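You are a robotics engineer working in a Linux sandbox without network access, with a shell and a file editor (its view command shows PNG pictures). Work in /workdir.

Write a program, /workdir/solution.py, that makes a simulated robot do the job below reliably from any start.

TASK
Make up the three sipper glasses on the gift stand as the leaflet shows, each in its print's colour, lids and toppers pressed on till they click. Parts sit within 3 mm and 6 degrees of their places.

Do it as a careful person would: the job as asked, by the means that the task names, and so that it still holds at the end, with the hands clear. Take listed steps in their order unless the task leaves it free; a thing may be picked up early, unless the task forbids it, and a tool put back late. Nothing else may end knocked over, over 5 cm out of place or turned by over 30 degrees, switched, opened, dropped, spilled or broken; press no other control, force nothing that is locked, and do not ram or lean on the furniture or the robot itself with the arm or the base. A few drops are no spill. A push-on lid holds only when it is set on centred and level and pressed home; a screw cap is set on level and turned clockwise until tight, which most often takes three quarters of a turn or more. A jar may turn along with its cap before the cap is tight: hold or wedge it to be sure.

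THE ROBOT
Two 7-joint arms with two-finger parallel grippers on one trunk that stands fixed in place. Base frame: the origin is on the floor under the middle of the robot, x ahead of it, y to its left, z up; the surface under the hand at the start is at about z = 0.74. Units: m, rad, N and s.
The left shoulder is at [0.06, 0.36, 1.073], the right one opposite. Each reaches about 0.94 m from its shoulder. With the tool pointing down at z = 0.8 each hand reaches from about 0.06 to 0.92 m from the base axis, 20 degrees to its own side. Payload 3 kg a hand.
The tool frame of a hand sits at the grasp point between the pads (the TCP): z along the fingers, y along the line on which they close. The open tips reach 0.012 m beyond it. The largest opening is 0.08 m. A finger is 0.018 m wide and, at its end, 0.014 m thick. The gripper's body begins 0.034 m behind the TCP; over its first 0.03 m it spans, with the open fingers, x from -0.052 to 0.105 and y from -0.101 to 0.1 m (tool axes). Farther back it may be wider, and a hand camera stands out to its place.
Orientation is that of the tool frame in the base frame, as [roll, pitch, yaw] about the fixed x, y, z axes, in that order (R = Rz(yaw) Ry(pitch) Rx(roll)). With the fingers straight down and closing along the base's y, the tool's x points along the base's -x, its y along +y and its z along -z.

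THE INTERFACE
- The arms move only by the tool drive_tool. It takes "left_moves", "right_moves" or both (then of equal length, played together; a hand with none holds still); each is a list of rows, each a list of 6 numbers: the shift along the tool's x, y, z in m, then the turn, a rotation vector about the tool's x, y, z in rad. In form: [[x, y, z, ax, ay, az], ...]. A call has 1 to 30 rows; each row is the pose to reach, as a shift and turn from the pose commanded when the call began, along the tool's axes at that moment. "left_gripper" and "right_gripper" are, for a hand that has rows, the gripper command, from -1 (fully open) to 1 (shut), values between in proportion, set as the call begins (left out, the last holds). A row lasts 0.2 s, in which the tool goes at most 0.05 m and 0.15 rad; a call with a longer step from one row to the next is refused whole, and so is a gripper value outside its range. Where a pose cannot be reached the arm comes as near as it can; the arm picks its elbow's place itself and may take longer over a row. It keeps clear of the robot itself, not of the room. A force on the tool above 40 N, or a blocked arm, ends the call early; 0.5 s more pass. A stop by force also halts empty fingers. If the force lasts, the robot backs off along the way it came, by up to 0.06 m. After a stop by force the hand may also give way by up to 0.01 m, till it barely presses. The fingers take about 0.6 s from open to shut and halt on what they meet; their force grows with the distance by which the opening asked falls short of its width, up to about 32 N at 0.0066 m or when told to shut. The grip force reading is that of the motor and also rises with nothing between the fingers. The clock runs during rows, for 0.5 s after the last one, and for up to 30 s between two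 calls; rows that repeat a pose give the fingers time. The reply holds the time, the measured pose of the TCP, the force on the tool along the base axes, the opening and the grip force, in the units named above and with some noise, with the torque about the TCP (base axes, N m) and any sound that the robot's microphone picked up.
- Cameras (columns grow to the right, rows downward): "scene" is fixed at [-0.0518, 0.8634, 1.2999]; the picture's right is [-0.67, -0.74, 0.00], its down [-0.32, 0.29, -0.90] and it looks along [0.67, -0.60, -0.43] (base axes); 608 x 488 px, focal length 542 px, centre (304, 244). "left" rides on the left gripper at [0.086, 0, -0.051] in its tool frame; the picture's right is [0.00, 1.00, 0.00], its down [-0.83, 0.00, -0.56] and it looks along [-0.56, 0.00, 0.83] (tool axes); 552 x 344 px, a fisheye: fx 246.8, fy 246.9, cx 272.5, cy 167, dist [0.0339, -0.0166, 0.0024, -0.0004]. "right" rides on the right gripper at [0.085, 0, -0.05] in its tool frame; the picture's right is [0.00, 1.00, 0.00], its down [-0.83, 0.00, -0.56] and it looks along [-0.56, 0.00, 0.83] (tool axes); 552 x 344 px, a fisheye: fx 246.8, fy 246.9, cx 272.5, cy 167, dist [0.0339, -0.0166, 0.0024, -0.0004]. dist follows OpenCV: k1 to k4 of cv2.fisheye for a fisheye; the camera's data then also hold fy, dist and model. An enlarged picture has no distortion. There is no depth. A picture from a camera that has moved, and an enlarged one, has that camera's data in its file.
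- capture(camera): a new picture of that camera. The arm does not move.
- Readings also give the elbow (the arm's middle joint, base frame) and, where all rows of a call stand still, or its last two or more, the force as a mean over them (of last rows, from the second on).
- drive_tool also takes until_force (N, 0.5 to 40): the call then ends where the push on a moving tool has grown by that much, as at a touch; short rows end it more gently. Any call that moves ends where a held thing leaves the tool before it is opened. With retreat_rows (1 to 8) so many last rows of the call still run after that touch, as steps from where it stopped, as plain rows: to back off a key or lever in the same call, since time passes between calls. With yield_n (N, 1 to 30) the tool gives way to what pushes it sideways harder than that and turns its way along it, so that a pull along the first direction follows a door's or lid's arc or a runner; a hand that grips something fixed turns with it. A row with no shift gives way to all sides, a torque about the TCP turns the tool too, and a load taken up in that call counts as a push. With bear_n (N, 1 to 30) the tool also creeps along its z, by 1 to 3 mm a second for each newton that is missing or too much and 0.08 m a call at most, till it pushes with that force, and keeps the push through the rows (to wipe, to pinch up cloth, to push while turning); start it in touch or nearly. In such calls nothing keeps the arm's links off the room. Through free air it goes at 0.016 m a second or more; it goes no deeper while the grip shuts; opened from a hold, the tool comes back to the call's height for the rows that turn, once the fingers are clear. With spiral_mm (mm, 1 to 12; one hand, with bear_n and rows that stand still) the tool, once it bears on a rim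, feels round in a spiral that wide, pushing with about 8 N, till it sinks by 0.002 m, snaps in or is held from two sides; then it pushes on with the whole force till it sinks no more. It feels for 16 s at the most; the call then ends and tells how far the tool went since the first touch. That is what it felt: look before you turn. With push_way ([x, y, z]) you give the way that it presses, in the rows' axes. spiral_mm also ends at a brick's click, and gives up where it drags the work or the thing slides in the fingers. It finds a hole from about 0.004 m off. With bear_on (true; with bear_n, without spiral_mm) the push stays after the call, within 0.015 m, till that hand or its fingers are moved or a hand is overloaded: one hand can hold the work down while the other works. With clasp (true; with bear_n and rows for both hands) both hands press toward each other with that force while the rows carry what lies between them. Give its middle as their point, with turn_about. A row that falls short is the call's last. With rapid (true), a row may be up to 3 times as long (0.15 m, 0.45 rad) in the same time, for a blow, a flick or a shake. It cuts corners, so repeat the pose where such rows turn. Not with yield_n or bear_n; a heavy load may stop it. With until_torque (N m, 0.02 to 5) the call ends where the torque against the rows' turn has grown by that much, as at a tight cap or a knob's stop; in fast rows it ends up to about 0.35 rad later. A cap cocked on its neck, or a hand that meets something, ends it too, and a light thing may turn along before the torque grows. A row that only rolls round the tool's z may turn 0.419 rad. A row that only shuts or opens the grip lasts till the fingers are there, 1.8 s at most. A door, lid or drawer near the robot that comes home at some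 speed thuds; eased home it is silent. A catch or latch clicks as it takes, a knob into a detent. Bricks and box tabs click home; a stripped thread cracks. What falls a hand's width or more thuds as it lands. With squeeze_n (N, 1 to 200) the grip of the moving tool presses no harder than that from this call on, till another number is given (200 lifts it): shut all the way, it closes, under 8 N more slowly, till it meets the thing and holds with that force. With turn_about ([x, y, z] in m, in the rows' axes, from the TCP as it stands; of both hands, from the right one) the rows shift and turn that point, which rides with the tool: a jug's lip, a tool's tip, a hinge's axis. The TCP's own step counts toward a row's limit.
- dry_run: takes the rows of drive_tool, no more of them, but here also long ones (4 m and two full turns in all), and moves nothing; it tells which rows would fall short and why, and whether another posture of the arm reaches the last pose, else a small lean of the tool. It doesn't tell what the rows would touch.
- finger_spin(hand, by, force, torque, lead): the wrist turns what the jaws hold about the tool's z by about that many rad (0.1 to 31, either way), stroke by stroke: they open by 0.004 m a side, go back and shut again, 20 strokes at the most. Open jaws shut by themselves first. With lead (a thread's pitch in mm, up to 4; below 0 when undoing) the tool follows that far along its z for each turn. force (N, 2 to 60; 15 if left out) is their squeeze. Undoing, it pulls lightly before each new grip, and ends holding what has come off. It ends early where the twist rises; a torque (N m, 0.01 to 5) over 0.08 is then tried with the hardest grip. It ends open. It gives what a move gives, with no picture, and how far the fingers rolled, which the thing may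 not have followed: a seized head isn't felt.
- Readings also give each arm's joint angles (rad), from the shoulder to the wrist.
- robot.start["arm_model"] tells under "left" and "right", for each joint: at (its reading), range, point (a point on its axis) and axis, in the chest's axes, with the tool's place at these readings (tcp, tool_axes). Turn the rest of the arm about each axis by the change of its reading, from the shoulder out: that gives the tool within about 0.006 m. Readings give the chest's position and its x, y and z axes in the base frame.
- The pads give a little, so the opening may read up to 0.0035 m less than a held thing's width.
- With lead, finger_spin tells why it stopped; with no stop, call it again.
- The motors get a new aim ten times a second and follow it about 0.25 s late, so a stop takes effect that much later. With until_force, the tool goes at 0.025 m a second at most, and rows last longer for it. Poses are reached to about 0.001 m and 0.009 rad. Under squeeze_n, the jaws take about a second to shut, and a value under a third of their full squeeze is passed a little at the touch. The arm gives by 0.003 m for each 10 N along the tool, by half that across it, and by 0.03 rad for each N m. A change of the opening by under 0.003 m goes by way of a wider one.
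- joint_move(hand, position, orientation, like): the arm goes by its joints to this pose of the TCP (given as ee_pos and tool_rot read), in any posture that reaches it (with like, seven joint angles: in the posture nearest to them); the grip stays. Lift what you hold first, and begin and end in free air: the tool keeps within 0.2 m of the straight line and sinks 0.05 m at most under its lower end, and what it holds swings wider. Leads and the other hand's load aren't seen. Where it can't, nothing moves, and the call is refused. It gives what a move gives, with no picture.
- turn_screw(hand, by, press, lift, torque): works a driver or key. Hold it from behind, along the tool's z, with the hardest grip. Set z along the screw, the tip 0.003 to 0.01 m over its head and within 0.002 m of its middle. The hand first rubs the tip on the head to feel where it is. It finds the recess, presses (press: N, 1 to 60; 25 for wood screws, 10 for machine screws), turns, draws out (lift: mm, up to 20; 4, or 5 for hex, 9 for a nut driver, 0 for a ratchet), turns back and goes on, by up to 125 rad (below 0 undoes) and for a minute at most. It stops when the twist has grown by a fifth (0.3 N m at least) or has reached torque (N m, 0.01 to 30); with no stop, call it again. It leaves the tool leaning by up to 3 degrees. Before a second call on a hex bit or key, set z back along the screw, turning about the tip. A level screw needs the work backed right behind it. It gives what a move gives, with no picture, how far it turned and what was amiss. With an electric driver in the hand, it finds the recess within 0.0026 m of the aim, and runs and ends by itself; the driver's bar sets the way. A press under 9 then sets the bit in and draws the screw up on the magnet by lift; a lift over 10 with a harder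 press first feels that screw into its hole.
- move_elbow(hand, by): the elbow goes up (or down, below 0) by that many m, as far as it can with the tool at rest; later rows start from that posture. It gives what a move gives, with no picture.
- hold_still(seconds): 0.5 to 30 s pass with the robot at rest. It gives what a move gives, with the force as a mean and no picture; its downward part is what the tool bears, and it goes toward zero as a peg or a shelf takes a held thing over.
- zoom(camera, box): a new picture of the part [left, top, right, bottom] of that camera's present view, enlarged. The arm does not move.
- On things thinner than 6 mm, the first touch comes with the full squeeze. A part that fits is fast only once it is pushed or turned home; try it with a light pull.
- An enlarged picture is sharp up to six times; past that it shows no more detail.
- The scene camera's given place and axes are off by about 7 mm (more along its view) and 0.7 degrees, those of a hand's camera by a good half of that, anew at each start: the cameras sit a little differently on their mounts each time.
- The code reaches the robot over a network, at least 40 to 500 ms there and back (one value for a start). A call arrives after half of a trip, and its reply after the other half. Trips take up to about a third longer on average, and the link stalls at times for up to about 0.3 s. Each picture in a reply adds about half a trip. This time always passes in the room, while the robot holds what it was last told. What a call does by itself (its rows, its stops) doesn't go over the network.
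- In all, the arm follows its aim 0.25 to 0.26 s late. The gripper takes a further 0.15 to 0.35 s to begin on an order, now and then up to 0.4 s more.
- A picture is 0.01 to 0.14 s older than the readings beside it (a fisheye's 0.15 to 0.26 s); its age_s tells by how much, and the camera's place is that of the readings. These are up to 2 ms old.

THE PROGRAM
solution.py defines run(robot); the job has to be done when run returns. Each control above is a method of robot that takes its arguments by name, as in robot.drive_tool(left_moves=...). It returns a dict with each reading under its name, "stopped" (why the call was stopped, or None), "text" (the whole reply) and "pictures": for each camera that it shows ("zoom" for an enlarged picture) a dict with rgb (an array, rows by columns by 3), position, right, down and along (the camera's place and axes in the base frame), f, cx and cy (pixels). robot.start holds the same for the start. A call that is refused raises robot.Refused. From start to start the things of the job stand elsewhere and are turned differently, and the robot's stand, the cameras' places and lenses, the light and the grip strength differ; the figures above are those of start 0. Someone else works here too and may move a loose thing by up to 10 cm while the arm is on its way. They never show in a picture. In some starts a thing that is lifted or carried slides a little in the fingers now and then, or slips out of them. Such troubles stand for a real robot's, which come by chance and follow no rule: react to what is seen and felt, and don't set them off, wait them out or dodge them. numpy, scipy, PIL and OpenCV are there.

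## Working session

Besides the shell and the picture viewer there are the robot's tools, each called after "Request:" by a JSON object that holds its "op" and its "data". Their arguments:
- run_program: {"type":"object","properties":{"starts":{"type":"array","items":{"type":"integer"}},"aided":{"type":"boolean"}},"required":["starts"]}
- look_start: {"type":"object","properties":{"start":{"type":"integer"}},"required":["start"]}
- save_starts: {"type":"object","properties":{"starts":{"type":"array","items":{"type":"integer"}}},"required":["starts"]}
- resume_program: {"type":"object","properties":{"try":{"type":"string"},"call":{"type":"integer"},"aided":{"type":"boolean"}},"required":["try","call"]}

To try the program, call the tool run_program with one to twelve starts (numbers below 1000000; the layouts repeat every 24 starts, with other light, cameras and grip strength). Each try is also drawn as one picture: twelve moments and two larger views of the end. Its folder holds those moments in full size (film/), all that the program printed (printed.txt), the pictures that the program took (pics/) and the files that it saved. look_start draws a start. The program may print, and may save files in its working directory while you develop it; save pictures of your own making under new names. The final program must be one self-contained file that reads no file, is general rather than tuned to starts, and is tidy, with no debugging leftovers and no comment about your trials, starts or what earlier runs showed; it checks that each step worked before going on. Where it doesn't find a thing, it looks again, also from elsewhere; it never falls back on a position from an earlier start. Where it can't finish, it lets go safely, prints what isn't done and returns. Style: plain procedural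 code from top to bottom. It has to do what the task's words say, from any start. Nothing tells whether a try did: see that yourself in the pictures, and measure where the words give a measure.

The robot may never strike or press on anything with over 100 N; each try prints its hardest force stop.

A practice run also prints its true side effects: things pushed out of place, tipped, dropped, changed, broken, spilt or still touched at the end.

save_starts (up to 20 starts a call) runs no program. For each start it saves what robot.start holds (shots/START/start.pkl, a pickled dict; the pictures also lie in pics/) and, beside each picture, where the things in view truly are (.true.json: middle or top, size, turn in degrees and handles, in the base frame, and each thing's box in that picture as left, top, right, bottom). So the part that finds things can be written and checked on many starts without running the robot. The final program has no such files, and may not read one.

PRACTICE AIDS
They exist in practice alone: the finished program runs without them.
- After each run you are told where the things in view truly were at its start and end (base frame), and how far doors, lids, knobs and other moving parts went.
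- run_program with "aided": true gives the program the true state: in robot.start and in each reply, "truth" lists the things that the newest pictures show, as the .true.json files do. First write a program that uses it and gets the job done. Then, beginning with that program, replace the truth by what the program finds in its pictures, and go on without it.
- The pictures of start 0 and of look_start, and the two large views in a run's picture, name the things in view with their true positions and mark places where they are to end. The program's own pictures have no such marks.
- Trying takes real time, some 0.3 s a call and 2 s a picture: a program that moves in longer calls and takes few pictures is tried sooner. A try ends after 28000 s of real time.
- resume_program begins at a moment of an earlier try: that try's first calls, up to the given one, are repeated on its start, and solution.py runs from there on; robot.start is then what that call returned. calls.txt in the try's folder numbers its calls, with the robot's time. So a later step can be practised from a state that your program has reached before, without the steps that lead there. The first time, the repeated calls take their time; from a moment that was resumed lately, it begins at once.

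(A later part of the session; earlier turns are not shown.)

```bash
cd /workdir; cat dev/p1.py dev/p2.py
```

```text
"""Make up three sipper glasses on the gift stand, step by step as the leaflet shows."""
import functools
import itertools

import cv2
import numpy as np
from scipy import ndimage
from scipy.optimize import least_squares
from scipy.spatial import KDTree
from scipy.spatial.transform import Rotation

# ------------------------------------------------------------------ the robot

HANDS = ("left", "right")
SIDE = {"left": 1, "right": -1}
UP = np.array([0.0, 0.0, 1.0])
FINGERS_DOWN = np.diag([-1.0, 1.0, -1.0])
OPEN = 0.08
ARM_FOLDED, ARM_REACH = 0.225, 0.714   # the least and the most from shoulder to wrist
WRIST_RANGE = np.radians([-205, 110])  # of the left hand; the right one is its mirror image
MOST_OUTWARD = {"left": 0.45, "right": 0.15}  # how far the tool may lean out past the line of the forearm
ELBOW_LIMIT = -0.45                    # a rack stands farther to the right
HIGH = 1.08                            # at this height the hand clears all that is on the table
PARKED_JOINTS = [0, -0.6, 0, 1.7, 0, 2.0, 0]

robot = None
state = {}


def unit(v):
    return v / np.maximum(np.linalg.norm(v, axis=-1, keepdims=True), 1e-12)


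def turn(vector):
    return cv2.Rodrigues(np.asarray(vector, float))[0]


def turn_vector(R):
    return Rotation.from_matrix(R).as_rotvec()


def angle(a, b):
    return np.degrees(np.arccos(np.clip(unit(a) @ unit(b), -1, 1)))


def shortest_turn(a, b):
    """The rotation vector that takes direction a to direction b."""
    normal = np.cross(a, b)
    if np.linalg.norm(normal) < 1e-9:
        normal = np.cross(a, [0.6, 0.8, 0.01])
    return unit(normal) * np.radians(angle(a, b))


def heading(v):
    return np.arctan2(v[1], v[0])


def tool(yaw, pitch=0.0):
    """Fingers down and camera toward the robot at (0, 0); a pitch above 0 raises the camera."""
    return turn(UP * yaw) @ FINGERS_DOWN @ turn([0, np.radians(pitch), 0])


def shoulder(hand):
    return np.array([0.06, 0.36 * SIDE[hand], 1.073])


def other_hand(hand):
    return HANDS[hand == HANDS[0]]


def lean_and_yaw(hand, p, R):
    """Split a tool orientation into a lean and a yaw, the yaw on the wrist's own branch."""
    lean = shortest_turn(-UP, R[:, 2])
    yaw = heading(-(turn(lean).T @ R)[:, 0])
    middle = heading(p - shoulder(hand)) + SIDE[hand] * WRIST_RANGE.mean()
    return lean, middle + (yaw - middle + np.pi) % (2 * np.pi) - np.pi


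def wrist(hand, p, R):
    """The middle of the wrist with the tool at this pose."""
    flange = p - 0.207 * R[:, 2]
    toward = shoulder(hand) - flange
    return flange + 0.088 * unit(toward - (toward @ R[:, 2]) * R[:, 2])


def stretch(hand, p, R):
    return np.linalg.norm(wrist(hand, p, R) - shoulder(hand))


def forearm_axes(hand, p, R):
    """Along the forearm toward the raised elbow, across it and up from it, as columns."""
    toward = shoulder(hand) - wrist(hand, p, R)
    length = np.linalg.norm(toward)
    bend = 0.21 + np.arccos(min((length ** 2 + 0.393 ** 2 - 0.327 ** 2) / (2 * length * 0.393), 1))
    return turn(UP * heading(toward)) @ turn([0, -np.arcsin(toward[2] / length) - bend, 0])


def wrist_turn(hand, p, R):
    return SIDE[hand] * (lean_and_yaw(hand, p, R)[1] - heading(p - shoulder(hand)))


def wrist_twist(hand, p, R):
    """How far (rad) the forearm has to roll, or the wrist to bend backward; the elbow then tends to swing out."""
    _, sideways, outward = R[:, 2] @ forearm_axes(hand, p, R)
    return np.arctan2(abs(sideways), max(-outward, 0) + 0.15) + 2 * max(outward + 0.1, 0)


def reaches(hand, p, R):
    """Whether the arm gets to the pose without swinging its elbow out into the furniture."""
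    if not (ARM_FOLDED < stretch(hand, p, R) < ARM_REACH and WRIST_RANGE[0] < wrist_turn(hand, p, R) < WRIST_RANGE[1]):
        return False
    forearm = forearm_axes(hand, p, R)
    _, rightward, outward = R[:, 2] @ forearm
    elbow = wrist(hand, p, R)[1] + 0.393 * (forearm[1, 0] + min(rightward, 0) * (1 + outward))
    return outward < MOST_OUTWARD[hand] and elbow > ELBOW_LIMIT


def within_reach(hand, p, R):
    """The pose, drawn in toward the shoulder or pushed out from it as far as the arm needs."""
    outward = unit((p - shoulder(hand)) * [1, 1, 0])
    while stretch(hand, p, R) > ARM_REACH and (p - shoulder(hand)) @ outward > 0:
        p = p - 0.002 * outward
    while stretch(hand, p, R) < ARM_FOLDED:
        p = p + 0.002 * outward
    return p, R


def measured(hand):
    reply = state["reply"]
    return (np.array(reply[hand + "_ee_pos"]),
            Rotation.from_euler("xyz", reply[hand + "_tool_rot"]).as_matrix())


def finger_gap(hand):
    return state["reply"][hand + "_finger_gap"]


def raised(pose, by):
    return pose[0] + by * UP, pose[1]


def backed(pose, by):
    """The pose, raised along the steepest line that runs between the fingers."""
    closing = pose[1][:, 1]
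    return pose[0] + by * (UP - closing[2] * closing) / (1 - closing[2] ** 2), pose[1]


def is_near(pose, other, distance, degrees):
    return (np.linalg.norm(pose[0] - other[0]) < distance
            and np.trace(pose[1].T @ other[1]) > 1 + 2 * np.cos(np.radians(degrees)))


def poses_through(hand, waypoints, step=0.04, swing=0.14):
    """Poses along straight lines from the first waypoint on, at most a step (m) and a swing (rad) apart."""
    poses = []
    for start, end in zip(waypoints, waypoints[1:]):
        (lean0, yaw0), (lean1, yaw1) = lean_and_yaw(hand, *start), lean_and_yaw(hand, *end)
        n = np.ceil(max(np.linalg.norm(end[0] - start[0]) / step,
                        (np.linalg.norm(lean1 - lean0) + abs(yaw1 - yaw0)) / swing) - 1e-3)
        poses += [(start[0] + s / n * (end[0] - start[0]),
                   turn(lean0 + s / n * (lean1 - lean0)) @ tool(yaw0 + s / n * (yaw1 - yaw0)))
                  for s in np.arange(1, n + 1)]
    return poses or waypoints[-1:]


def rows_for(hand, poses):
    p0, R0 = measured(hand)
    return {hand + "_moves": [np.r_[R0.T @ (p - p0), turn_vector(R0.T @ R)].tolist() for p, R in poses]}


def drive(hand, poses, gap=None, **options):
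    """Play the poses as rows. True if they ran to their end."""
    if gap is not None:
        options[hand + "_gripper"] = float(np.clip(1 - 2 * gap / OPEN, -1, 1))
    while poses:
        R0 = measured(hand)[1]
        count = next((i for i, (_, R) in enumerate(poses[:30]) if np.trace(R0.T @ R) < -0.8), 30)
        batch, poses = poses[:count], poses[count:]
        reply = state["reply"] = robot.drive_tool(**rows_for(hand, batch), **options)
        state["heard"] += str(reply.get("heard", ""))
        if reply["stopped"] or not is_near(measured(hand), batch[-1], 0.06 if poses else 0.015, 6):
            return False
        if poses:
            poses[:1] = poses_through(hand, [measured(hand), poses[0]])
    return True


def move(hand, waypoints, gap=None):
    """Go through the waypoints in free air and ease into the last one."""
    poses = [measured(hand)] + poses_through(hand, [measured(hand)] + waypoints)
    (before, _), (p, R) = poses[-2:]
    return drive(hand, poses[1:-1] + [(p + s * (before - p), R) for s in (0.25, 0.06, 0)], gap)


def line_up(hand, point, target):
    """Bring a point of the tool frame over the target while sinking by 3 mm; the joints' steps average out."""
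    for share in (1, 1 / 2, 1 / 3):
        p, R = measured(hand)
        drive(hand, [(p + (target - p - R @ point) * [share, share, 0] - 0.001 * UP, R)] * 2)


def lower(hand, depth, force, way=raised):
    """Go down in a straight line, gently. True if the tool touched something on the way."""
    start = measured(hand)
    return not drive(hand, poses_through(hand, [start, way(start, -depth)], max(0.0015, depth / 27)), until_force=force)


def set_fingers(hand, gap):
    drive(hand, [measured(hand)] * 3, gap)


def raise_elbow(hand):
    """Bring the elbow back up if it has drifted sideways. True if it is then clear of the furniture."""
    sideways = unit(np.cross(UP, wrist(hand, *measured(hand)) - shoulder(hand)))
    if abs((state["reply"][hand + "_elbow"] - shoulder(hand)) @ sideways) > 0.06:
        state["reply"] = robot.move_elbow(hand=hand, by=0.3)
    return state["reply"][hand + "_elbow"][1] > ELBOW_LIMIT


def rise(hand, gap=None):
    p, R = measured(hand)
    move(hand, [within_reach(hand, np.r_[p[:2], z], R) for z in (min(p[2] + 0.1, HIGH), HIGH)], gap)


def park(*hands):
    """Draw the hands back and high up, out of each other's way, with the arms in a plain posture."""
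    for hand in hands:
        p, R = np.array([0.33, 0.36 * SIDE[hand], 1.42]), tool(0)
        if not is_near(measured(hand), (p, R), 0.02, 10):
            rise(hand)
            try:
                state["reply"] = robot.joint_move(hand=hand, position=p.tolist(), like=PARKED_JOINTS,
                                                  orientation=Rotation.from_matrix(R).as_euler("xyz").tolist())
            except robot.Refused:
                move(hand, [(p, R)])


def can_take(hand, pose):
    """Whether the arm can come down to the pose; unless that is plain, the robot is asked."""
    if (angle(pose[1][:, 2], -UP) < 21 and 0.4 < stretch(hand, *pose) < 0.7 and -2.3 < wrist_turn(hand, *pose) < 1.3
            and SIDE[hand] * pose[0][1] > -0.1):
        return True
    poses = poses_through(hand, [measured(hand), within_reach(hand, *raised(pose, 0.1)), pose], 0.2, 0.6)
    return f"{hand} hand would fall short" not in robot.dry_run(**rows_for(hand, poses[:30]))


# ------------------------------------------------------------------ the hand cameras

def begin(machine):
    global robot
    robot = machine
    state.clear()
    state.update(reply=robot.start, heard="", mount={}, lens={}, mount_error={}, white={})
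    for hand in HANDS:
        p, R = measured(hand)
        lens = state["lens"][hand] = robot.start["pictures"][hand]
        state["mount"][hand] = (R.T @ (lens["position"] - p), R.T @ camera_axes(lens))
        state["mount_error"][hand] = np.zeros(6)
        state["white"][hand] = table_white(lens["rgb"])


def table_white(rgb):
    """The camera's colour cast, from the bright and nearly grey pixels of the table."""
    pixels = rgb.reshape(-1, 3).astype(np.float32) + 1
    grey = pixels[pixels.min(1) > 0.72 * pixels.max(1)]
    white = np.median(grey[grey.sum(1) > np.percentile(grey.sum(1), 60)], axis=0)
    return (white / white.max()).astype(np.float32)


def camera_axes(picture):
    u, _, vt = np.linalg.svd(np.array([picture["right"], picture["down"], picture["along"]]).T)
    return u @ vt


def fisheye_pixels(hand, pose, points):
    """Where the points would show in the hand's fisheye with the tool at this pose."""
    lens, (offset, axes) = state["lens"][hand], state["mount"][hand]
    q = ((np.atleast_2d(points) - pose[0]) @ pose[1] - offset) @ axes
    off_axis = np.arctan2(np.hypot(q[:, 0], q[:, 1]), q[:, 2])
    bent = off_axis * np.polyval(np.r_[lens["dist"][::-1], 1], off_axis ** 2)
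    return [lens["cx"], lens["cy"]] + lens["f"] * bent[:, None] * unit(q[:, :2])


def zoom(hand, box):
    """An enlarged picture, with the tool's pose and opening at the time."""
    picture = robot.zoom(camera=hand, box=[int(round(x)) for x in box])["pictures"]["zoom"]
    return dict(picture, hand=hand, pose=measured(hand), gap=finger_gap(hand),
                axes=camera_axes(picture))


def zoom_on(hand, points, margin):
    """An enlarged picture of the points and the margin (m) around them."""
    grown = np.atleast_2d(points)[:, None] + margin * np.vstack([np.eye(3), -np.eye(3)])
    pixels = fisheye_pixels(hand, measured(hand), grown.reshape(-1, 3))
    low, high = pixels.min(0), pixels.max(0)
    size = np.array(state["lens"][hand]["rgb"].shape[1::-1])
    half = np.clip((high - low).max() / 2, 46, 150)
    middle = np.clip((low + high) / 2, half, size - half)
    return zoom(hand, np.r_[middle - half, middle + half])


def camera(picture):
    """The true place and axes of the camera, as far as its mount has been measured."""
    error = state["mount_error"][picture["hand"]]
    return picture["position"] + picture["axes"] @ error[:3], picture["axes"] @ turn(error[3:])


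def project(picture, points):
    place, axes = camera(picture)
    q = (points - place) @ axes
    return picture["f"] * q[..., :2] / np.maximum(q[..., 2:], 1e-3) + [picture["cx"], picture["cy"]]


def rays(picture, pixels):
    flat = (np.asarray(pixels, float) - [picture["cx"], picture["cy"]]) / picture["f"]
    return unit(np.concatenate([flat, np.ones_like(flat[..., :1])], -1)) @ camera(picture)[1].T


def at_height(picture, pixels, z):
    place, way = camera(picture)[0], rays(picture, pixels)
    return place + way * (z - place[2]) / np.minimum(way[..., 2:], -1e-3)
# ------------------------------------------------------------------ the parts

TABLE = 0.74
MAT = 0.749
COLOURS = ("purple", "pink", "yellow")
HUES = {"purple": (240, 300), "pink": (305, 355), "yellow": (28, 65), "wood": (15, 55), "teal": (150, 215)}


def tubes(*rows):
    """A shape made of upright tubes (x, y, inner radius, outer radius, bottom, top), given in mm."""
    return np.array(rows, float) / 1000


BAND = 0.048  # the height of a straw's white band over its middle
POCKETS = {"purple": -0.082, "pink": 0.0, "yellow": 0.082}
PETALS = [(9.2 * np.cos(a), 9.2 * np.sin(a), 0, 4.4, 1.7, 8.4) for a in np.arange(6) * np.pi / 3]
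SHAPES = {
    "stand": tubes(*[(1000 * x, 0, *size) for x in POCKETS.values()
                     for size in ((29.6, 34, -1.3, 6.6), (0, 29.6, -2, 0))]),
    "boot": tubes((0, 0, 25.6, 28.7, -10.8, 10.5), (0, 0, 0, 25.6, -10.8, -8.5)),
    "glass": tubes((0, 0, 23.2, 24.9, -40.4, 43), (0, 0, 0, 23.2, -40.4, -36.5), (0, 0, 0, 22.6, -43, -40.4)),
    "lid": tubes((0, 0, 4.6, 26.5, -2, 8.9), (0, 0, 4.6, 20.7, -6.9, -2), (0, 0, 4.6, 19.4, -9, -6.9)),
    "straw": tubes((0, 0, 2.9, 4.05, -66, 45.4), (0, 0, 2.9, 4.25, 45.4, 50.5), (0, 0, 2.9, 4.05, 50.5, 65.4)),
    "topper": tubes((0, 0, 4.3, 8, -9, 1.7), (0, 0, 0, 9.2, 1.7, 8.4), (0, 0, 0, 4.3, 8.4, 9), *PETALS),
    "holder": tubes((0, 0, 4.6, 12, -15, 15)),
}


def thing(kind, colour, p, R=np.eye(3)):
    return dict(kind=kind, colour=colour, p=np.array(p, float), R=R, score=0.0)


def flipped(part):
    return dict(part, R=part["R"] @ turn([np.pi, 0, 0]))


def half_height(kind):
    return SHAPES[kind][:, 5].max() / 2 - SHAPES[kind][:, 4].min() / 2


def radius(kind):
    shape = SHAPES[kind]
    return (np.hypot(shape[:, 0], shape[:, 1]) + shape[:, 3]).max()


def tilt(part):
    return angle(part["R"][:, 2], UP)


def circle(n):
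    a = np.arange(n) * 2 * np.pi / n
    return np.c_[np.cos(a), np.sin(a), np.zeros(n)]


def inside(kind, points):
    shape = SHAPES[kind]
    r, z = np.linalg.norm(points[:, None, :2] - shape[:, :2], axis=-1), points[:, 2:]
    return ((r >= shape[:, 2]) & (r <= shape[:, 3]) & (z >= shape[:, 4]) & (z <= shape[:, 5])).any(-1)


@functools.lru_cache(None)
def rims(kind):
    """Points on the round edges of a shape, and the edges' directions there."""
    points, outward = [], []
    for x, y, inner, outer, bottom, top in SHAPES[kind]:
        for r in (inner, outer)[int(inner == 0):]:
            ring = circle(int(4000 * r) + 24)
            points += [[x, y, z] + r * ring for z in (bottom, top)]
            outward += [ring, ring]
    points, outward = np.vstack(points), np.vstack(outward)
    solid = sum(inside(kind, points + a * outward + b * UP) for a in (-5e-5, 5e-5) for b in (-5e-5, 5e-5))
    return points[solid % 2 == 1], np.cross(UP, outward[solid % 2 == 1])


def hand_boxes(gap):
    """The hand as boxes in the tool frame, each with its range in x, y and z."""
    g = gap * 500
    finger = [(-9, 9, g, g + 14.5, -6, 12), (-10, 10, g + 8, g + 22, -16, -6), (-11, 11, g + 12, g + 27, -34, -16)]
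    other = [(a, b, -d, -c, e, f) for a, b, c, d, e, f in finger]
    body = [(-21, 21, -102, 102, -60, -34), (-29, 29, -102, 102, -150, -60), (-53, -29, -30, 30, -84, -46),
            (72, 106, -14, 14, -88, -53), (29, 80, -8, 8, -100, -70), (-45, 45, -45, 45, -260, -100)]
    return np.reshape(finger + other + body, (-1, 3, 2)) / 1000


# ------------------------------------------------------------------ fitting a shape to pictures

def develop(picture):
    """Add to a picture its colour masks and the strength of its sharp edges by direction."""
    soft = cv2.GaussianBlur(picture["rgb"].astype(np.float32) / 255, (0, 0), 0.9)
    balanced = soft / state["white"][picture["hand"]]
    hue, saturation, value = cv2.split(cv2.cvtColor(balanced, cv2.COLOR_RGB2HSV))
    masks = {name: (hue > low) & (hue < high) & (saturation > 0.3) & (value > 0.04)
             for name, (low, high) in HUES.items()}
    masks["yellow"] &= balanced[..., 1] - balanced[..., 2] > 0.34 * balanced[..., 0]
    masks["wood"] &= ~masks["yellow"]
    light = cv2.GaussianBlur(soft.max(2), (0, 0), 6) + 0.06
    dx, dy = (cv2.Sobel(soft, cv2.CV_32F, i, 1 - i) / (8 * light[..., None]) for i in (1, 0))
    tensor = np.dstack([(dx * dx).sum(2), (dx * dy).sum(2), (dy * dy).sum(2)])
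    steep = np.sqrt(tensor[..., 0] + tensor[..., 2]) + 1e-6
    sharp = np.maximum(steep - 0.8 * cv2.morphologyEx(steep, cv2.MORPH_OPEN, np.ones((7, 7))), 0)
    sharp /= 0.006 + 1.5 * np.median(steep) + 3.0 / picture["f"]
    picture.update(masks=masks, hsv=np.float16([hue, saturation, value]), sharp=sharp, maps={},
                   clear=np.pad(np.ones(np.subtract(value.shape, 6), bool), 3),
                   edges=np.float32(tensor * ((sharp / steep) ** 2)[..., None]))
    return picture


def sample(image, pixels):
    flat = pixels.reshape(-1, 2).astype(np.float32)
    padded = np.zeros((len(flat) // 512 * 512 + 512, 2), np.float32)
    padded[:len(flat)] = flat
    values = cv2.remap(np.asarray(image, np.float32), padded.reshape(-1, 512, 2), None, cv2.INTER_LINEAR)
    return values.reshape(len(padded), -1)[:len(flat)].reshape(pixels.shape[:-1] + image.shape[2:])


def edge_strength(edges, nx, ny):
    """How strong the edges are that run across this normal."""
    across = edges[..., 0] * nx * nx + 2 * edges[..., 1] * nx * ny + edges[..., 2] * ny * ny
    along = edges[..., 0] + edges[..., 2] - across
    return np.sqrt(np.maximum(across - 2 * along, 0))


def trust(strength):
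    return 1 - 1.5 / (strength * np.sqrt(strength) + 1.5)


def pixel_size(picture, p):
    place, axes = camera(picture)
    return max((p - place) @ axes[:, 2], 0.02) / picture["f"]


def behind_hand(picture, points):
    """Which points the hand's own fingers and body hide from its camera."""
    p, R = picture["pose"]
    eye = (camera(picture)[0] - p) @ R
    way = ((points - p) @ R - eye)[:, None, :] + 1e-9
    boxes = hand_boxes(picture["gap"] + 0.0005)[:7]
    near, far = (boxes[..., 0] - 0.0007 - eye) / way, (boxes[..., 1] + 0.0007 - eye) / way
    enter, leave = np.minimum(near, far).max(-1), np.maximum(near, far).min(-1)
    return ((enter < leave) & (enter < 1) & (leave > 0)).any(-1)


def behind(picture, part, points, skin=0.00012):
    """Which points the part, less a skin, hides from the camera."""
    shape = SHAPES[part["kind"]]
    way = ((camera(picture)[0] - points) @ part["R"])[:, None, :] + 1e-9
    points = (points - part["p"]) @ part["R"]
    start, flat = points[:, None, :2] - shape[:, :2], way[..., :2]
    t0, t1 = ((z - points[:, 2:]) / way[..., 2] for z in (shape[:, 4] + skin, shape[:, 5] - skin))
    first, last = np.maximum(np.minimum(t0, t1), 0), np.minimum(np.maximum(t0, t1), 1)
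    nearest = np.clip(-(start * flat).sum(-1) / (flat * flat).sum(-1), first, np.maximum(first, last))
    a, b, c = (np.linalg.norm(start + t[..., None] * flat, axis=-1) for t in (first, nearest, last))
    return ((first < last) & (b < shape[:, 3] - skin) & (np.maximum(a, c) > shape[:, 2] + skin)).any(-1)


def outline(picture, part, known=()):
    """The part's edges that the picture can show: points, pixels and normals in the picture."""
    p, R = part["p"], part["R"]
    eye = (camera(picture)[0] - p) @ R
    points, tangents = ([column] for column in rims(part["kind"]))
    for x, y, _, r, bottom, top in SHAPES[part["kind"]]:
        toward = eye[:2] - [x, y]
        heights = np.linspace(bottom, top, int(60 * np.sqrt(top - bottom) + 100 * (top - bottom)) + 2)[1:-1]
        for sign in (1, -1) if np.hypot(*toward) > r else ():
            a = heading(toward) + sign * np.arccos(r / np.hypot(*toward))
            points.append([x + r * np.cos(a), y + r * np.sin(a), 0] + heights[:, None] * UP)
            tangents.append(np.tile(UP, (len(heights), 1)))
    points, tangents = p + np.vstack(points) @ R.T, np.vstack(tangents) @ R.T
    shown = sample(picture["clear"], project(picture, points)) > 0.99
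    shown[shown] = ~behind(picture, part, points[shown])
    shown[shown] = ~behind_hand(picture, points[shown])
    for other in known:
        shown[shown] = ~behind(picture, other, points[shown], -0.0005)
    pixels = project(picture, points[shown])
    along = unit(project(picture, points[shown] + 1e-4 * tangents[shown]) - pixels)
    return points[shown], pixels, along @ [[0, 1], [-1, 0]]


def edge_maps(picture, cell):
    """The picture's edges in eight directions, blurred, in cells of so many pixels."""
    if cell not in picture["maps"]:
        edges = cv2.blur(picture["edges"], (cell, cell))[::cell, ::cell] * np.float32(cell)
        picture["maps"][cell] = np.array([
            np.uint8(255 * cv2.GaussianBlur(trust(edge_strength(edges, float(np.cos(a)), float(np.sin(a)))), (0, 0), 1))
            for a in np.arange(8) * np.pi / 8])
    return picture["maps"][cell]


def slide(pictures, part, shifts, known=()):
    """The part, moved by that one of the shifts which lays most of its outline on edges."""
    total, count = np.zeros(len(shifts)), 10
    for picture in pictures:
        points, _, normals = (column[::2] for column in outline(picture, part, known))
        cell = int(np.clip(0.0009 / pixel_size(picture, part["p"]), 1, 8))
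        maps = edge_maps(picture, cell)
        place, axes = camera(picture)
        q = np.float32((points - place) @ axes).T[:, None] + np.float32(shifts @ axes).T[..., None]
        u, v = (np.clip(q[i] / q[2] * (picture["f"] / cell) + picture[middle] / cell + 0.5, 0, maps.shape[2 - i] - 1)
                .astype(np.int32) for i, middle in enumerate(("cx", "cy")))
        direction = np.round(heading(normals.T) * 8 / np.pi).astype(np.int32) % 8
        total += maps.take((direction * maps.shape[1] + v) * maps.shape[2] + u).sum(1) / 255
        count += len(points)
    return dict(part, p=part["p"] + shifts[total.argmax()], score=total.max() / count)


def grid(reach, step=0.002):
    steps = step * np.arange(-round(reach / step), round(reach / step) + 1)
    return np.array([(x, y, 0) for x in steps for y in steps if np.hypot(x, y) <= reach + step / 2])


def cube(reach, step):
    return np.vstack([grid(reach, step) + UP * z for z in step * np.arange(-2, 3)])


def edge_offsets(picture, part, known, window):
    """For each outline point the distance (m) to the edge nearby, its weight and its change with the pose."""
    points, pixels, normals = outline(picture, part, known)
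    size = pixel_size(picture, part["p"])
    width = max(window / size, 1.2)
    steps = np.linspace(-2 * width, 2 * width, 2 * int(np.clip(3 * width, 5, 30)) + 1)
    edges = sample(picture["edges"], pixels[:, None] + steps[:, None] * normals[:, None])
    strength = edge_strength(edges, normals[:, :1], normals[:, 1:])
    peak = (strength[:, 1:-1] >= strength[:, :-2]) & (strength[:, 1:-1] > strength[:, 2:])
    merit = peak * trust(strength[:, 1:-1]) * np.exp(-0.5 * (steps[1:-1] / width) ** 2)
    rows, best = np.arange(len(points)), merit.argmax(1)
    a, b, c = (strength[rows, best + i] for i in range(3))
    offset = steps[best + 1] + (steps[1] - steps[0]) * np.clip((a - c) / (2 * (a - 2 * b + c) - 1e-9), -0.5, 0.5)
    slope = np.stack([((project(picture, points + 1e-4 * e) - pixels) * normals).sum(1) for e in np.eye(3)], 1)
    slope *= size / 1e-4
    return offset * size, merit[rows, best], np.c_[slope, np.cross(points - part["p"], slope)]


def fit(pictures, part, doubt, known=(), frame=np.eye(3), windows=(1.5, 1.2, 1, 0.7, 0.5, 0.35, 0.3, 0.3)):
    """Pull a part onto the pictures' edges; its score is the share of its outline that lies on them.

    doubt: how far the given pose may be off along (mm) and about (degrees) the frame's axes.
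    """
    both = np.kron(np.eye(2), frame)
    prior = both @ np.diag(np.r_[np.divide(doubt[:3], 1000), np.radians(doubt[3:])] ** -2.0) @ both.T
    start = part
    for window in np.divide(windows, 1000):
        found = [edge_offsets(picture, part, known, window) for picture in pictures]
        offset, weight, slope = (np.concatenate(column) for column in zip(*found))
        if len(offset) < 20:
            return dict(start, score=0.0)
        score = weight.mean()
        weight = weight / (0.0003 + window / 2) ** 2
        away = np.r_[part["p"] - start["p"], turn_vector(part["R"] @ start["R"].T)]
        step = np.linalg.solve(slope.T @ (slope * weight[:, None]) + prior,
                               slope.T @ (weight * offset) - prior @ away)
        part = dict(part, p=part["p"] + step[:3], R=turn(step[3:]) @ part["R"], score=score)
    return part


def colour_agreement(pictures, part, known):
    """How well the part's colour fills its outline and ends there."""
    agreed = [[False]]
    for picture in pictures:
        _, pixels, normals = outline(picture, part, known)
        step = normals * max(0.0012 / pixel_size(picture, part["p"]), 2)
        beside = np.vstack([pixels + step, pixels - step])
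        place = camera(picture)[0]
        far = place + rays(picture, beside) * (np.linalg.norm(part["p"] - place) + 0.08)
        covered = behind(picture, part, far)
        judged = ~behind_hand(picture, far)
        for other in known:
            judged &= covered | ~behind(picture, other, far, -0.001)
        agreed.append(((sample(picture["masks"][part["colour"]], beside) > 0.5) == covered)[judged])
    return np.concatenate(agreed).mean()


def straw_paint(pictures, straw, height, known):
    """How much of a straw's colour shows at this height on its axis; a half where that can't be seen."""
    axis, painted = straw["R"][:, 2], [[0.5]]
    for picture in pictures:
        place = camera(picture)[0]
        facing = unit(np.cross(axis, np.cross(place - straw["p"], axis)))
        points = straw["p"] + radius("straw") * facing + (height + np.linspace(-0.0015, 0.0015, 9))[:, None] * axis
        shown = (sample(picture["clear"], project(picture, points)) > 0.99) & ~behind_hand(picture, points)
        for other in known:
            beyond = 0.15 * (other["colour"] == straw["colour"] and other["kind"] not in ("glass", "holder"))
            shown &= ~behind(picture, other, points + beyond * unit(points - place), -0.001)
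        painted.append(sample(picture["masks"][straw["colour"]], project(picture, points))[shown])
    return np.concatenate(painted).mean()


def edges_explained(pictures, part, known):
    """The share of the edges on the part's surface that its outline accounts for."""
    explained, total = 0.0, 1e-6
    for picture in pictures:
        pixels = np.int32(outline(picture, part, known)[1] + 0.5)
        if len(pixels) > 2:
            left, top, width, height = cv2.boundingRect(pixels)
            strong = trust(picture["sharp"][top:top + height, left:left + width] / 2) ** 2
            within, drawn = np.zeros((2, height, width), np.uint8)
            cv2.fillConvexPoly(within, cv2.convexHull(pixels - [left, top]), 1)
            drawn[pixels[:, 1] - top, pixels[:, 0] - left] = 1
            reach = 1.6 + 0.0006 / pixel_size(picture, part["p"])
            near = cv2.distanceTransform(1 - drawn, cv2.DIST_L2, 3) < reach
            within &= picture["masks"][part["colour"]][top:top + height, left:left + width]
            explained += (strong * within * near).sum()
            total += (strong * within).sum()
    return explained / total


def best_match(pictures, guesses, shifts, doubt, known=(), frame=np.eye(3), tries=3):
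    """Slide every guess over the pictures, fit the most promising ones and give the best."""
    def judged(part):
        if part["kind"] == "glass" or not part["colour"]:
            return part
        score = part["score"] * colour_agreement(pictures, part, known)
        if part["kind"] != "straw":
            return dict(part, score=score * edges_explained(pictures, part, known))
        runs_on = straw_paint(pictures, part, -half_height("straw") - 0.006, known) > 0.7
        return dict(part, score=score / 2 if runs_on else score)

    slid = sorted((slide(pictures, guess, shifts, known) for guess in guesses), key=by_score)
    slid = sorted(map(judged, slid[:8 * tries]), key=by_score)
    return min((judged(fit(pictures, guess, doubt, known, frame)) for guess in slid[:tries]), key=by_score)


def by_score(part):
    return -part["score"]
```

```bash
cd /workdir; cat dev/p3.py
```

```text
# ------------------------------------------------------------------ finding the things

HINT = 0.12     # the least score that is worth a closer look
FOUND = 0.3     # the least score that counts as a sighting
SURE = {"boot": 0.6, "glass": 0.65, "lid": 0.65, "straw": 0.52, "topper": 0.52}
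CORNERS = list(itertools.product((0, 1), repeat=3))
CELL = 0.004
CELLS = np.dstack(np.meshgrid(np.arange(0.15, 1.2, CELL), np.arange(-0.75, 0.9, CELL), [MAT], indexing="ij"))
STAND_HEIGHT = 0.752
GLASS_MOUTH = 0.835
TABLE_DEPTH = 0.69
RESTING_TILTS = {"boot": (0, 10, 22, 90, 160, 180), "glass": (0, 90), "lid": (0, 10, 22, 90, 160, 180),
                 "straw": (90,), "topper": (0, 18, 62, 72, 90, 162, 180)}
PROPPED_TILTS = {"glass": (0, 8, 16, 76, 83, 90, 97, 104), "straw": (76, 83, 90, 97, 104)}


@functools.lru_cache(None)
def resting_turns(kind, propped):
    """The ways a part may rest on level ground, or else propped on other things."""
    long = kind in ("glass", "straw")
    rolls = range(0, 60, 15) if kind == "topper" else (0,)
    turns = []
    for lean in np.radians(PROPPED_TILTS.get(kind, range(0, 181, 15)) if propped else RESTING_TILTS[kind]):
        count = int(np.sin(lean) * (60 if long else 24)) + 1
        turns += [turn(UP * way) @ turn([0, lean, 0]) @ turn(UP * np.radians(roll))
                  for way in np.arange(count) * 2 * np.pi / count for roll in rolls[::1 + (count > 12)]]
    return turns


def drop(kind, R):
    """How far a part reaches below its middle."""
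    return -(rims(kind)[0] @ R[2]).min()


@functools.lru_cache(None)
def skin_points(kind):
    """Points about 5 mm apart on the outside of a shape."""
    points = []
    for x, y, inner, outer, bottom, top in SHAPES[kind]:
        rings = [(outer, z) for z in np.linspace(bottom, top, int((top - bottom) / 0.006) + 2)]
        rings += [(r, z) for r in np.arange(inner, outer - 0.003, 0.007) for z in (bottom, top)]
        points += [[x, y, z] + r * circle(int(1200 * r) + 4) for r, z in rings]
    if kind == "stand":
        points += [list(itertools.product(np.linspace(-0.125, 0.125, 36), np.linspace(-0.046, 0.046, 14), [-0.001]))]
    return np.vstack(points)


def surface(part):
    return part["p"] + skin_points(part["kind"]) @ part["R"].T


def hand_corners(pose, gap):
    return pose[0] + hand_boxes(gap)[:, [0, 1, 2], CORNERS] @ pose[1].T


def on_table(p, margin=0.0):
    near, far, right, left = state["table"]
    return ((p[..., 0] > near + margin) & (p[..., 0] < far - margin)
            & (p[..., 1] > right + margin) & (p[..., 1] < left - margin))


def cover(picture, points, grow):
    """The pixels that the hull of the points covers."""
    place, axes = camera(picture)
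    points = points[(points - place) @ axes[:, 2] > 0.02]
    mask = np.zeros(picture["rgb"].shape[:2], np.uint8)
    if len(points):
        hull = cv2.convexHull(np.int32(np.clip(project(picture, points), -20000, 20000)))
        cv2.fillConvexPoly(mask, hull, 1)
        cv2.polylines(mask, [hull], True, 1, 1 + int(2 * grow / pixel_size(picture, points.mean(0))))
    return mask > 0


def unexplained(picture, known, grow=0.002):
    """The pixels that show neither the hand, the leaflet nor a known thing."""
    if "free" not in picture:
        picture["free"] = ~np.any([cover(picture, box, 0.001)
                                   for box in hand_corners(picture["pose"], picture["gap"])[:7]], 0)
    free = picture["free"] & ~cover(picture, state["leaflet"], 0.004)
    for part in known:
        free &= ~cover(picture, surface(part), grow)
    return free


def overhead(pictures, layer, known=(), height=MAT):
    """A map of the table: for each cell, the mean of that layer of the pictures that show it."""
    total = np.zeros(CELLS.shape[:2] + (2,), np.float32)
    for picture in pictures:
        free = unexplained(picture, known)
        total += sample(np.dstack([layer(picture) * free, free]), project(picture, CELLS + UP * (height - MAT)))
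    return total[..., 0] / np.maximum(total[..., 1], 0.5)


def find_table(pictures):
    """The near, far, right and left edge of the table, where its light top meets the dark floor."""
    def light(picture):
        _, saturation, value = np.float32(picture["hsv"])
        grey = value * (saturation < 0.2)
        return (grey > 0.5 * np.percentile(grey, 90)) | picture["masks"]["teal"]

    top = overhead(pictures, light)
    xs, ys = CELLS[:, 0, 0], CELLS[0, :, 1]
    slope = ndimage.gaussian_filter1d(top[:, abs(ys - 0.05) < 0.45].mean(1), 2, order=1)
    near = xs[(slope * (xs < 0.65)).argmax()]
    slope = ndimage.gaussian_filter1d(top[abs(xs - near - 0.2) < 0.18].mean(0), 2, order=1)
    return near, near + TABLE_DEPTH, ys[(slope * (ys < -0.33)).argmax()], ys[(slope * (ys > 0.43)).argmin()]


def triangulate(pictures):
    """Points in space, from details that two of the pictures share."""
    details = []
    for picture in pictures:
        spots, looks = cv2.SIFT_create(600).detectAndCompute(cv2.cvtColor(picture["rgb"], cv2.COLOR_RGB2GRAY), None)
        if len(spots) > 1:
            details.append((camera(picture)[0], rays(picture, [spot.pt for spot in spots]), looks))
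    points = [np.zeros((0, 3))]
    for (a, rays_a, looks_a), (b, rays_b, looks_b) in itertools.combinations(details, 2):
        pairs = np.array([(m.queryIdx, m.trainIdx) for m in cv2.BFMatcher(crossCheck=True).match(looks_a, looks_b)])
        u, v = rays_a[pairs[:, 0]], rays_b[pairs[:, 1]]
        normal = np.cross(u, v)
        spread = (normal ** 2).sum(1) + 1e-12
        distance = (np.cross(b - a, v) * normal).sum(1) / spread
        points.append((a + u * distance[:, None])[(abs(unit(normal) @ (b - a)) < 0.002) & (spread > 0.02)])
    return np.vstack(points)


def find_leaflet(pictures):
    """Points on the leaflet, a tent card 0.42 m wide whose printed side leans back by 30 degrees."""
    points = triangulate(pictures)
    points = points[(points[:, 2] > TABLE + 0.025) & (points[:, 2] < TABLE + 0.26) & on_table(points)]
    printed, axes = points[:0], None
    for yaw in np.radians(np.arange(-45, 45, 0.5)):
        trial = turn(UP * yaw) @ turn([0, np.radians(30), 0])
        depth = points @ trial[:, 0]
        level = abs(depth[:, None] - depth) < 0.003
        if len(points) and level.sum(1).max() > len(printed):
            printed, axes = points[level[level.sum(1).argmax()]], trial
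    if len(printed) < 10:
        return np.zeros((0, 3))
    _, across, slant = axes.T
    foot = printed.mean(0) + slant * (TABLE - printed[:, 2].mean()) / slant[2]
    low, high = np.percentile((printed - foot) @ across, [5, 95])
    middles = np.arange(min(high - 0.21, 0), max(low + 0.21, 0.001), 0.001)
    lines = middles[:, None] + [-0.21, -0.202, -0.101, 0, 0.101, 0.202, 0.21]
    ruled = foot + lines[..., None, None] * across + np.linspace(0.01, 0.13, 30)[:, None] * slant
    ink = sum(sample(trust(cv2.blur(picture["sharp"], (3, 3))), project(picture, ruled)) for picture in pictures)
    foot = foot + middles[ink.sum((1, 2)).argmax()] * across
    front = np.array([foot + a * across + b * slant
                      for a in np.linspace(-0.21, 0.21, 36) for b in np.linspace(0, 0.29, 25)])
    back = front + 2 * (0.29 - (front - foot) @ slant)[:, None] * slant * [1, 1, 0]
    return np.vstack([front, back[::2]])


def edges_on_table(picture):
    pixels = np.dstack(np.meshgrid(*map(np.arange, picture["clear"].shape[::-1])))
    return trust(picture["sharp"]) * picture["clear"] * on_table(at_height(picture, pixels, TABLE), 0.008)


def find_mats(pictures, known):
    """A map of the cells that the two mats cover, from the rectangles of their rims."""
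    lines = overhead(pictures, lambda picture: cv2.blur(edges_on_table(picture), (5, 5)), known)
    mats = np.zeros_like(lines)
    for _ in range(2):
        matches = []
        for width, yaw in itertools.product((0.188, 0.204), range(-10, 11)):
            corners = cv2.boxPoints(((40, 40), (width / CELL, 0.262 / CELL), yaw))
            rim = cv2.polylines(np.zeros((81, 81), np.float32), [np.int32(corners * 8)], True, 1, shift=3)
            _, vote, _, middle = cv2.minMaxLoc(cv2.filter2D(lines * (1 - mats), -1, rim / rim.sum()))
            matches.append((vote, corners - 40 + middle))
        vote, corners = max(matches, key=lambda match: match[0])
        if vote > 0.2:
            cv2.fillConvexPoly(mats, np.int32(corners * 8), 1, shift=3)
    return cv2.dilate(mats, np.ones((3, 3)))


def ground(points):
    """The height of the table or mat under the points."""
    return np.where(sample(state["mats"], (points[..., 1::-1] - CELLS[0, 0, 1::-1]) / CELL) > 0.5, MAT, TABLE)


def find_stand(pictures):
    """The stand, as a wooden board with a purple, a pink and a yellow place in a row."""
    maps = {name: overhead(pictures, lambda picture: picture["masks"][name]) for name in COLOURS + ("wood",)}
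    marks = [("wood", x, y) for x in np.linspace(-0.115, 0.115, 9) for y in (-0.038, 0.038)]
    marks += [(colour, POCKETS[colour] + x, y) for colour in COLOURS for x, y, _ in 0.016 * circle(6)]
    middles = np.argwhere((cv2.blur(maps["wood"], (25, 25)) > 0.15) & on_table(CELLS))
    yaws = np.radians(np.arange(0, 360, 3))
    votes = np.zeros((len(yaws), len(middles)))
    for row, yaw in zip(votes, yaws):
        for name, x, y in marks:
            row += sample(maps[name], (middles + turn(UP * yaw)[:2, :2] @ [x, y] / CELL)[:, ::-1]) / len(marks)
    if votes.size == 0 or votes.max() < 0.45:
        return None
    i, j = np.unravel_index(votes.argmax(), votes.shape)
    p = np.r_[CELLS[tuple(middles[j])][:2], STAND_HEIGHT]
    guesses = [thing("stand", None, p, turn(UP * (yaws[i] + a))) for a in np.radians(np.arange(-6, 7, 1.5))]
    views = sorted(pictures, key=lambda picture: -in_view(picture, guesses[0]))[:2]
    return best_match(views, guesses, grid(0.01, 0.001), [3, 3, 0.1, 0.01, 0.01, 2])


def peaks(density, blur, least):
    """The places on the table where a blurred map is highest, the best one first."""
    density = cv2.GaussianBlur(density, (0, 0), blur / CELL)
    top = (density == ndimage.maximum_filter(density, 7)) & (density > least) & on_table(CELLS)
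    return CELLS[top][np.argsort(-density[top])][:8]


def guesses_for(pictures, kind, colour, known, prop):
    """Groups of poses to try, one group for each place where the pictures hint at such a part."""
    def paint(picture):
        return picture["masks"][colour]

    base = GLASS_MOUTH if prop == "glass" else TABLE
    alike = [part for part in known if part["colour"] == colour and prop != "glass"
             or part["kind"] == "stand" and not prop]
    groups = []
    if kind == "glass":
        places = peaks(overhead(pictures, edges_on_table, known, MAT + 0.015), 0.014, 0.06)
    elif kind == "straw":
        column = sum(overhead(pictures, paint, alike, MAT + z) for z in np.linspace(0.035, 0.105, 6)) / 6
        groups = [[thing(kind, colour, np.r_[p[:2], TABLE + half_height(kind)])]
                  for p in peaks(column, 0.002, 0.25) if not prop]
        places = peaks(overhead(pictures, paint, alike, base + 0.009 + 0.012 * (prop == "glass")), 0.035, 0.035)
    else:
        places = peaks(overhead(pictures, paint, alike, base + 0.016 + 0.005 * bool(prop)), radius(kind) / 2, 0.45)
    if prop == "glass":
        places = [p for p in places if any(np.linalg.norm((part["p"] - p)[:2]) < 0.05
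                                           for part in known if part["kind"] == "glass")]
    return groups + [[thing(kind, colour, np.r_[p[:2], base + drop(kind, R)], R)
                      for R in resting_turns(kind, bool(prop))] for p in places]


def blanked(picture, mask):
    """A copy of the picture in which the masked pixels count as hidden."""
    clear = picture["clear"] & ~mask
    return dict(picture, clear=clear, edges=picture["edges"] * clear[..., None], maps={})


def in_view(picture, part):
    """The share of the part that lies within the picture and clear of the hand."""
    points = surface(part)[::7]
    return (sample(picture["clear"], project(picture, points)) * ~behind_hand(picture, points)).mean()


def views_of(pictures, part):
    """Up to three pictures of one hand that show the part well."""
    shares = [(in_view(picture, part) - 20 * pixel_size(picture, part["p"]), i) for i, picture in enumerate(pictures)]
    good = [pictures[i] for share, i in sorted(shares, reverse=True) if share > 0.6 * max(shares)[0] > 0.1]
    return max(([picture for picture in good if picture["hand"] == hand][:3] for hand in HANDS), key=len)


def around(part, known):
    return [other for other in known if other is not part and np.linalg.norm(other["p"] - part["p"]) < 0.2]


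def find(pictures, kind, colour, known, prop=None):
    """Sightings of such a part that are none of the known things, the best one first.

    prop: the kind of thing that the part is taken to lie on or lean on, as it may after a drop.
    """
    if kind == "glass":
        hiding = [part for part in known if part["kind"] != prop]
        wood = [ndimage.binary_dilation(picture["masks"]["wood"], iterations=2) for picture in pictures]
        pictures = [blanked(picture, ~unexplained(picture, hiding, 0.003) | mask & (not prop))
                    for picture, mask in zip(pictures, wood)]
    flat = grid(0.035, 0.0025) if kind == "glass" else grid({None: 0.009, "stand": 0.015, "glass": 0.024}[prop], 0.0015)
    shifts = np.vstack([flat + UP * z for z in np.arange(5 if prop else 3) * (MAT - TABLE) / 2])
    doubt = [4, 4, 1, 1, 1, 1] if kind == "straw" else [4, 4, 2, 6, 6, 6]
    found = []
    for group in guesses_for(pictures, kind, colour, known, prop):
        views = views_of(pictures, group[0])
        if views:
            part = best_match(views, group, shifts, doubt, around(group[0], known))
            found.append(dict(part, score=part["score"] * max(in_view(view, part) for view in views)))
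    return sorted((part for part in found if part["score"] > HINT and on_table(part["p"])), key=by_score)


def find_best(pictures, kind, colour, known):
    """The best sighting of a coloured part, or None."""
    found = []
    for prop in (None, "stand", "glass"):
        if all(part["score"] < FOUND for part in found):
            found += find(pictures, kind, colour, known, prop)
    return min(found, key=by_score, default=None)


def print_marks(picture, glass):
    """How much fine print of each colour the picture shows on the band of the glass that is printed."""
    outward = circle(392) @ glass["R"].T
    wall = glass["p"] + radius("glass") * outward + np.arange(-0.011, 0.026, 0.0004)[:, None, None] * glass["R"][:, 2]
    facing = abs((unit(camera(picture)[0] - wall) * outward).sum(-1)) > 0.2
    hue, saturation, value = np.float32(picture["hsv"])
    tinted = np.clip(5 * saturation - 0.4, 0, 1) * (value > 0.08)
    strokes = [np.uint8(line) for line in (np.ones((1, 13)), np.ones((13, 1)), np.eye(9), np.eye(9)[::-1])]
    marks = []
    for colour in COLOURS:
        low, high = HUES[colour]
        ink, alike = (sample(tinted * (hue > low - wider) * (hue < high + wider), project(picture, wall))
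                      for wider in (0, 18))
        coarse = np.max([cv2.morphologyEx(alike, cv2.MORPH_OPEN, line) for line in strokes], 0)
        marks.append((np.maximum(ink - cv2.dilate(coarse, np.ones((3, 3))), 0) * facing).sum())
    return np.array(marks)
```

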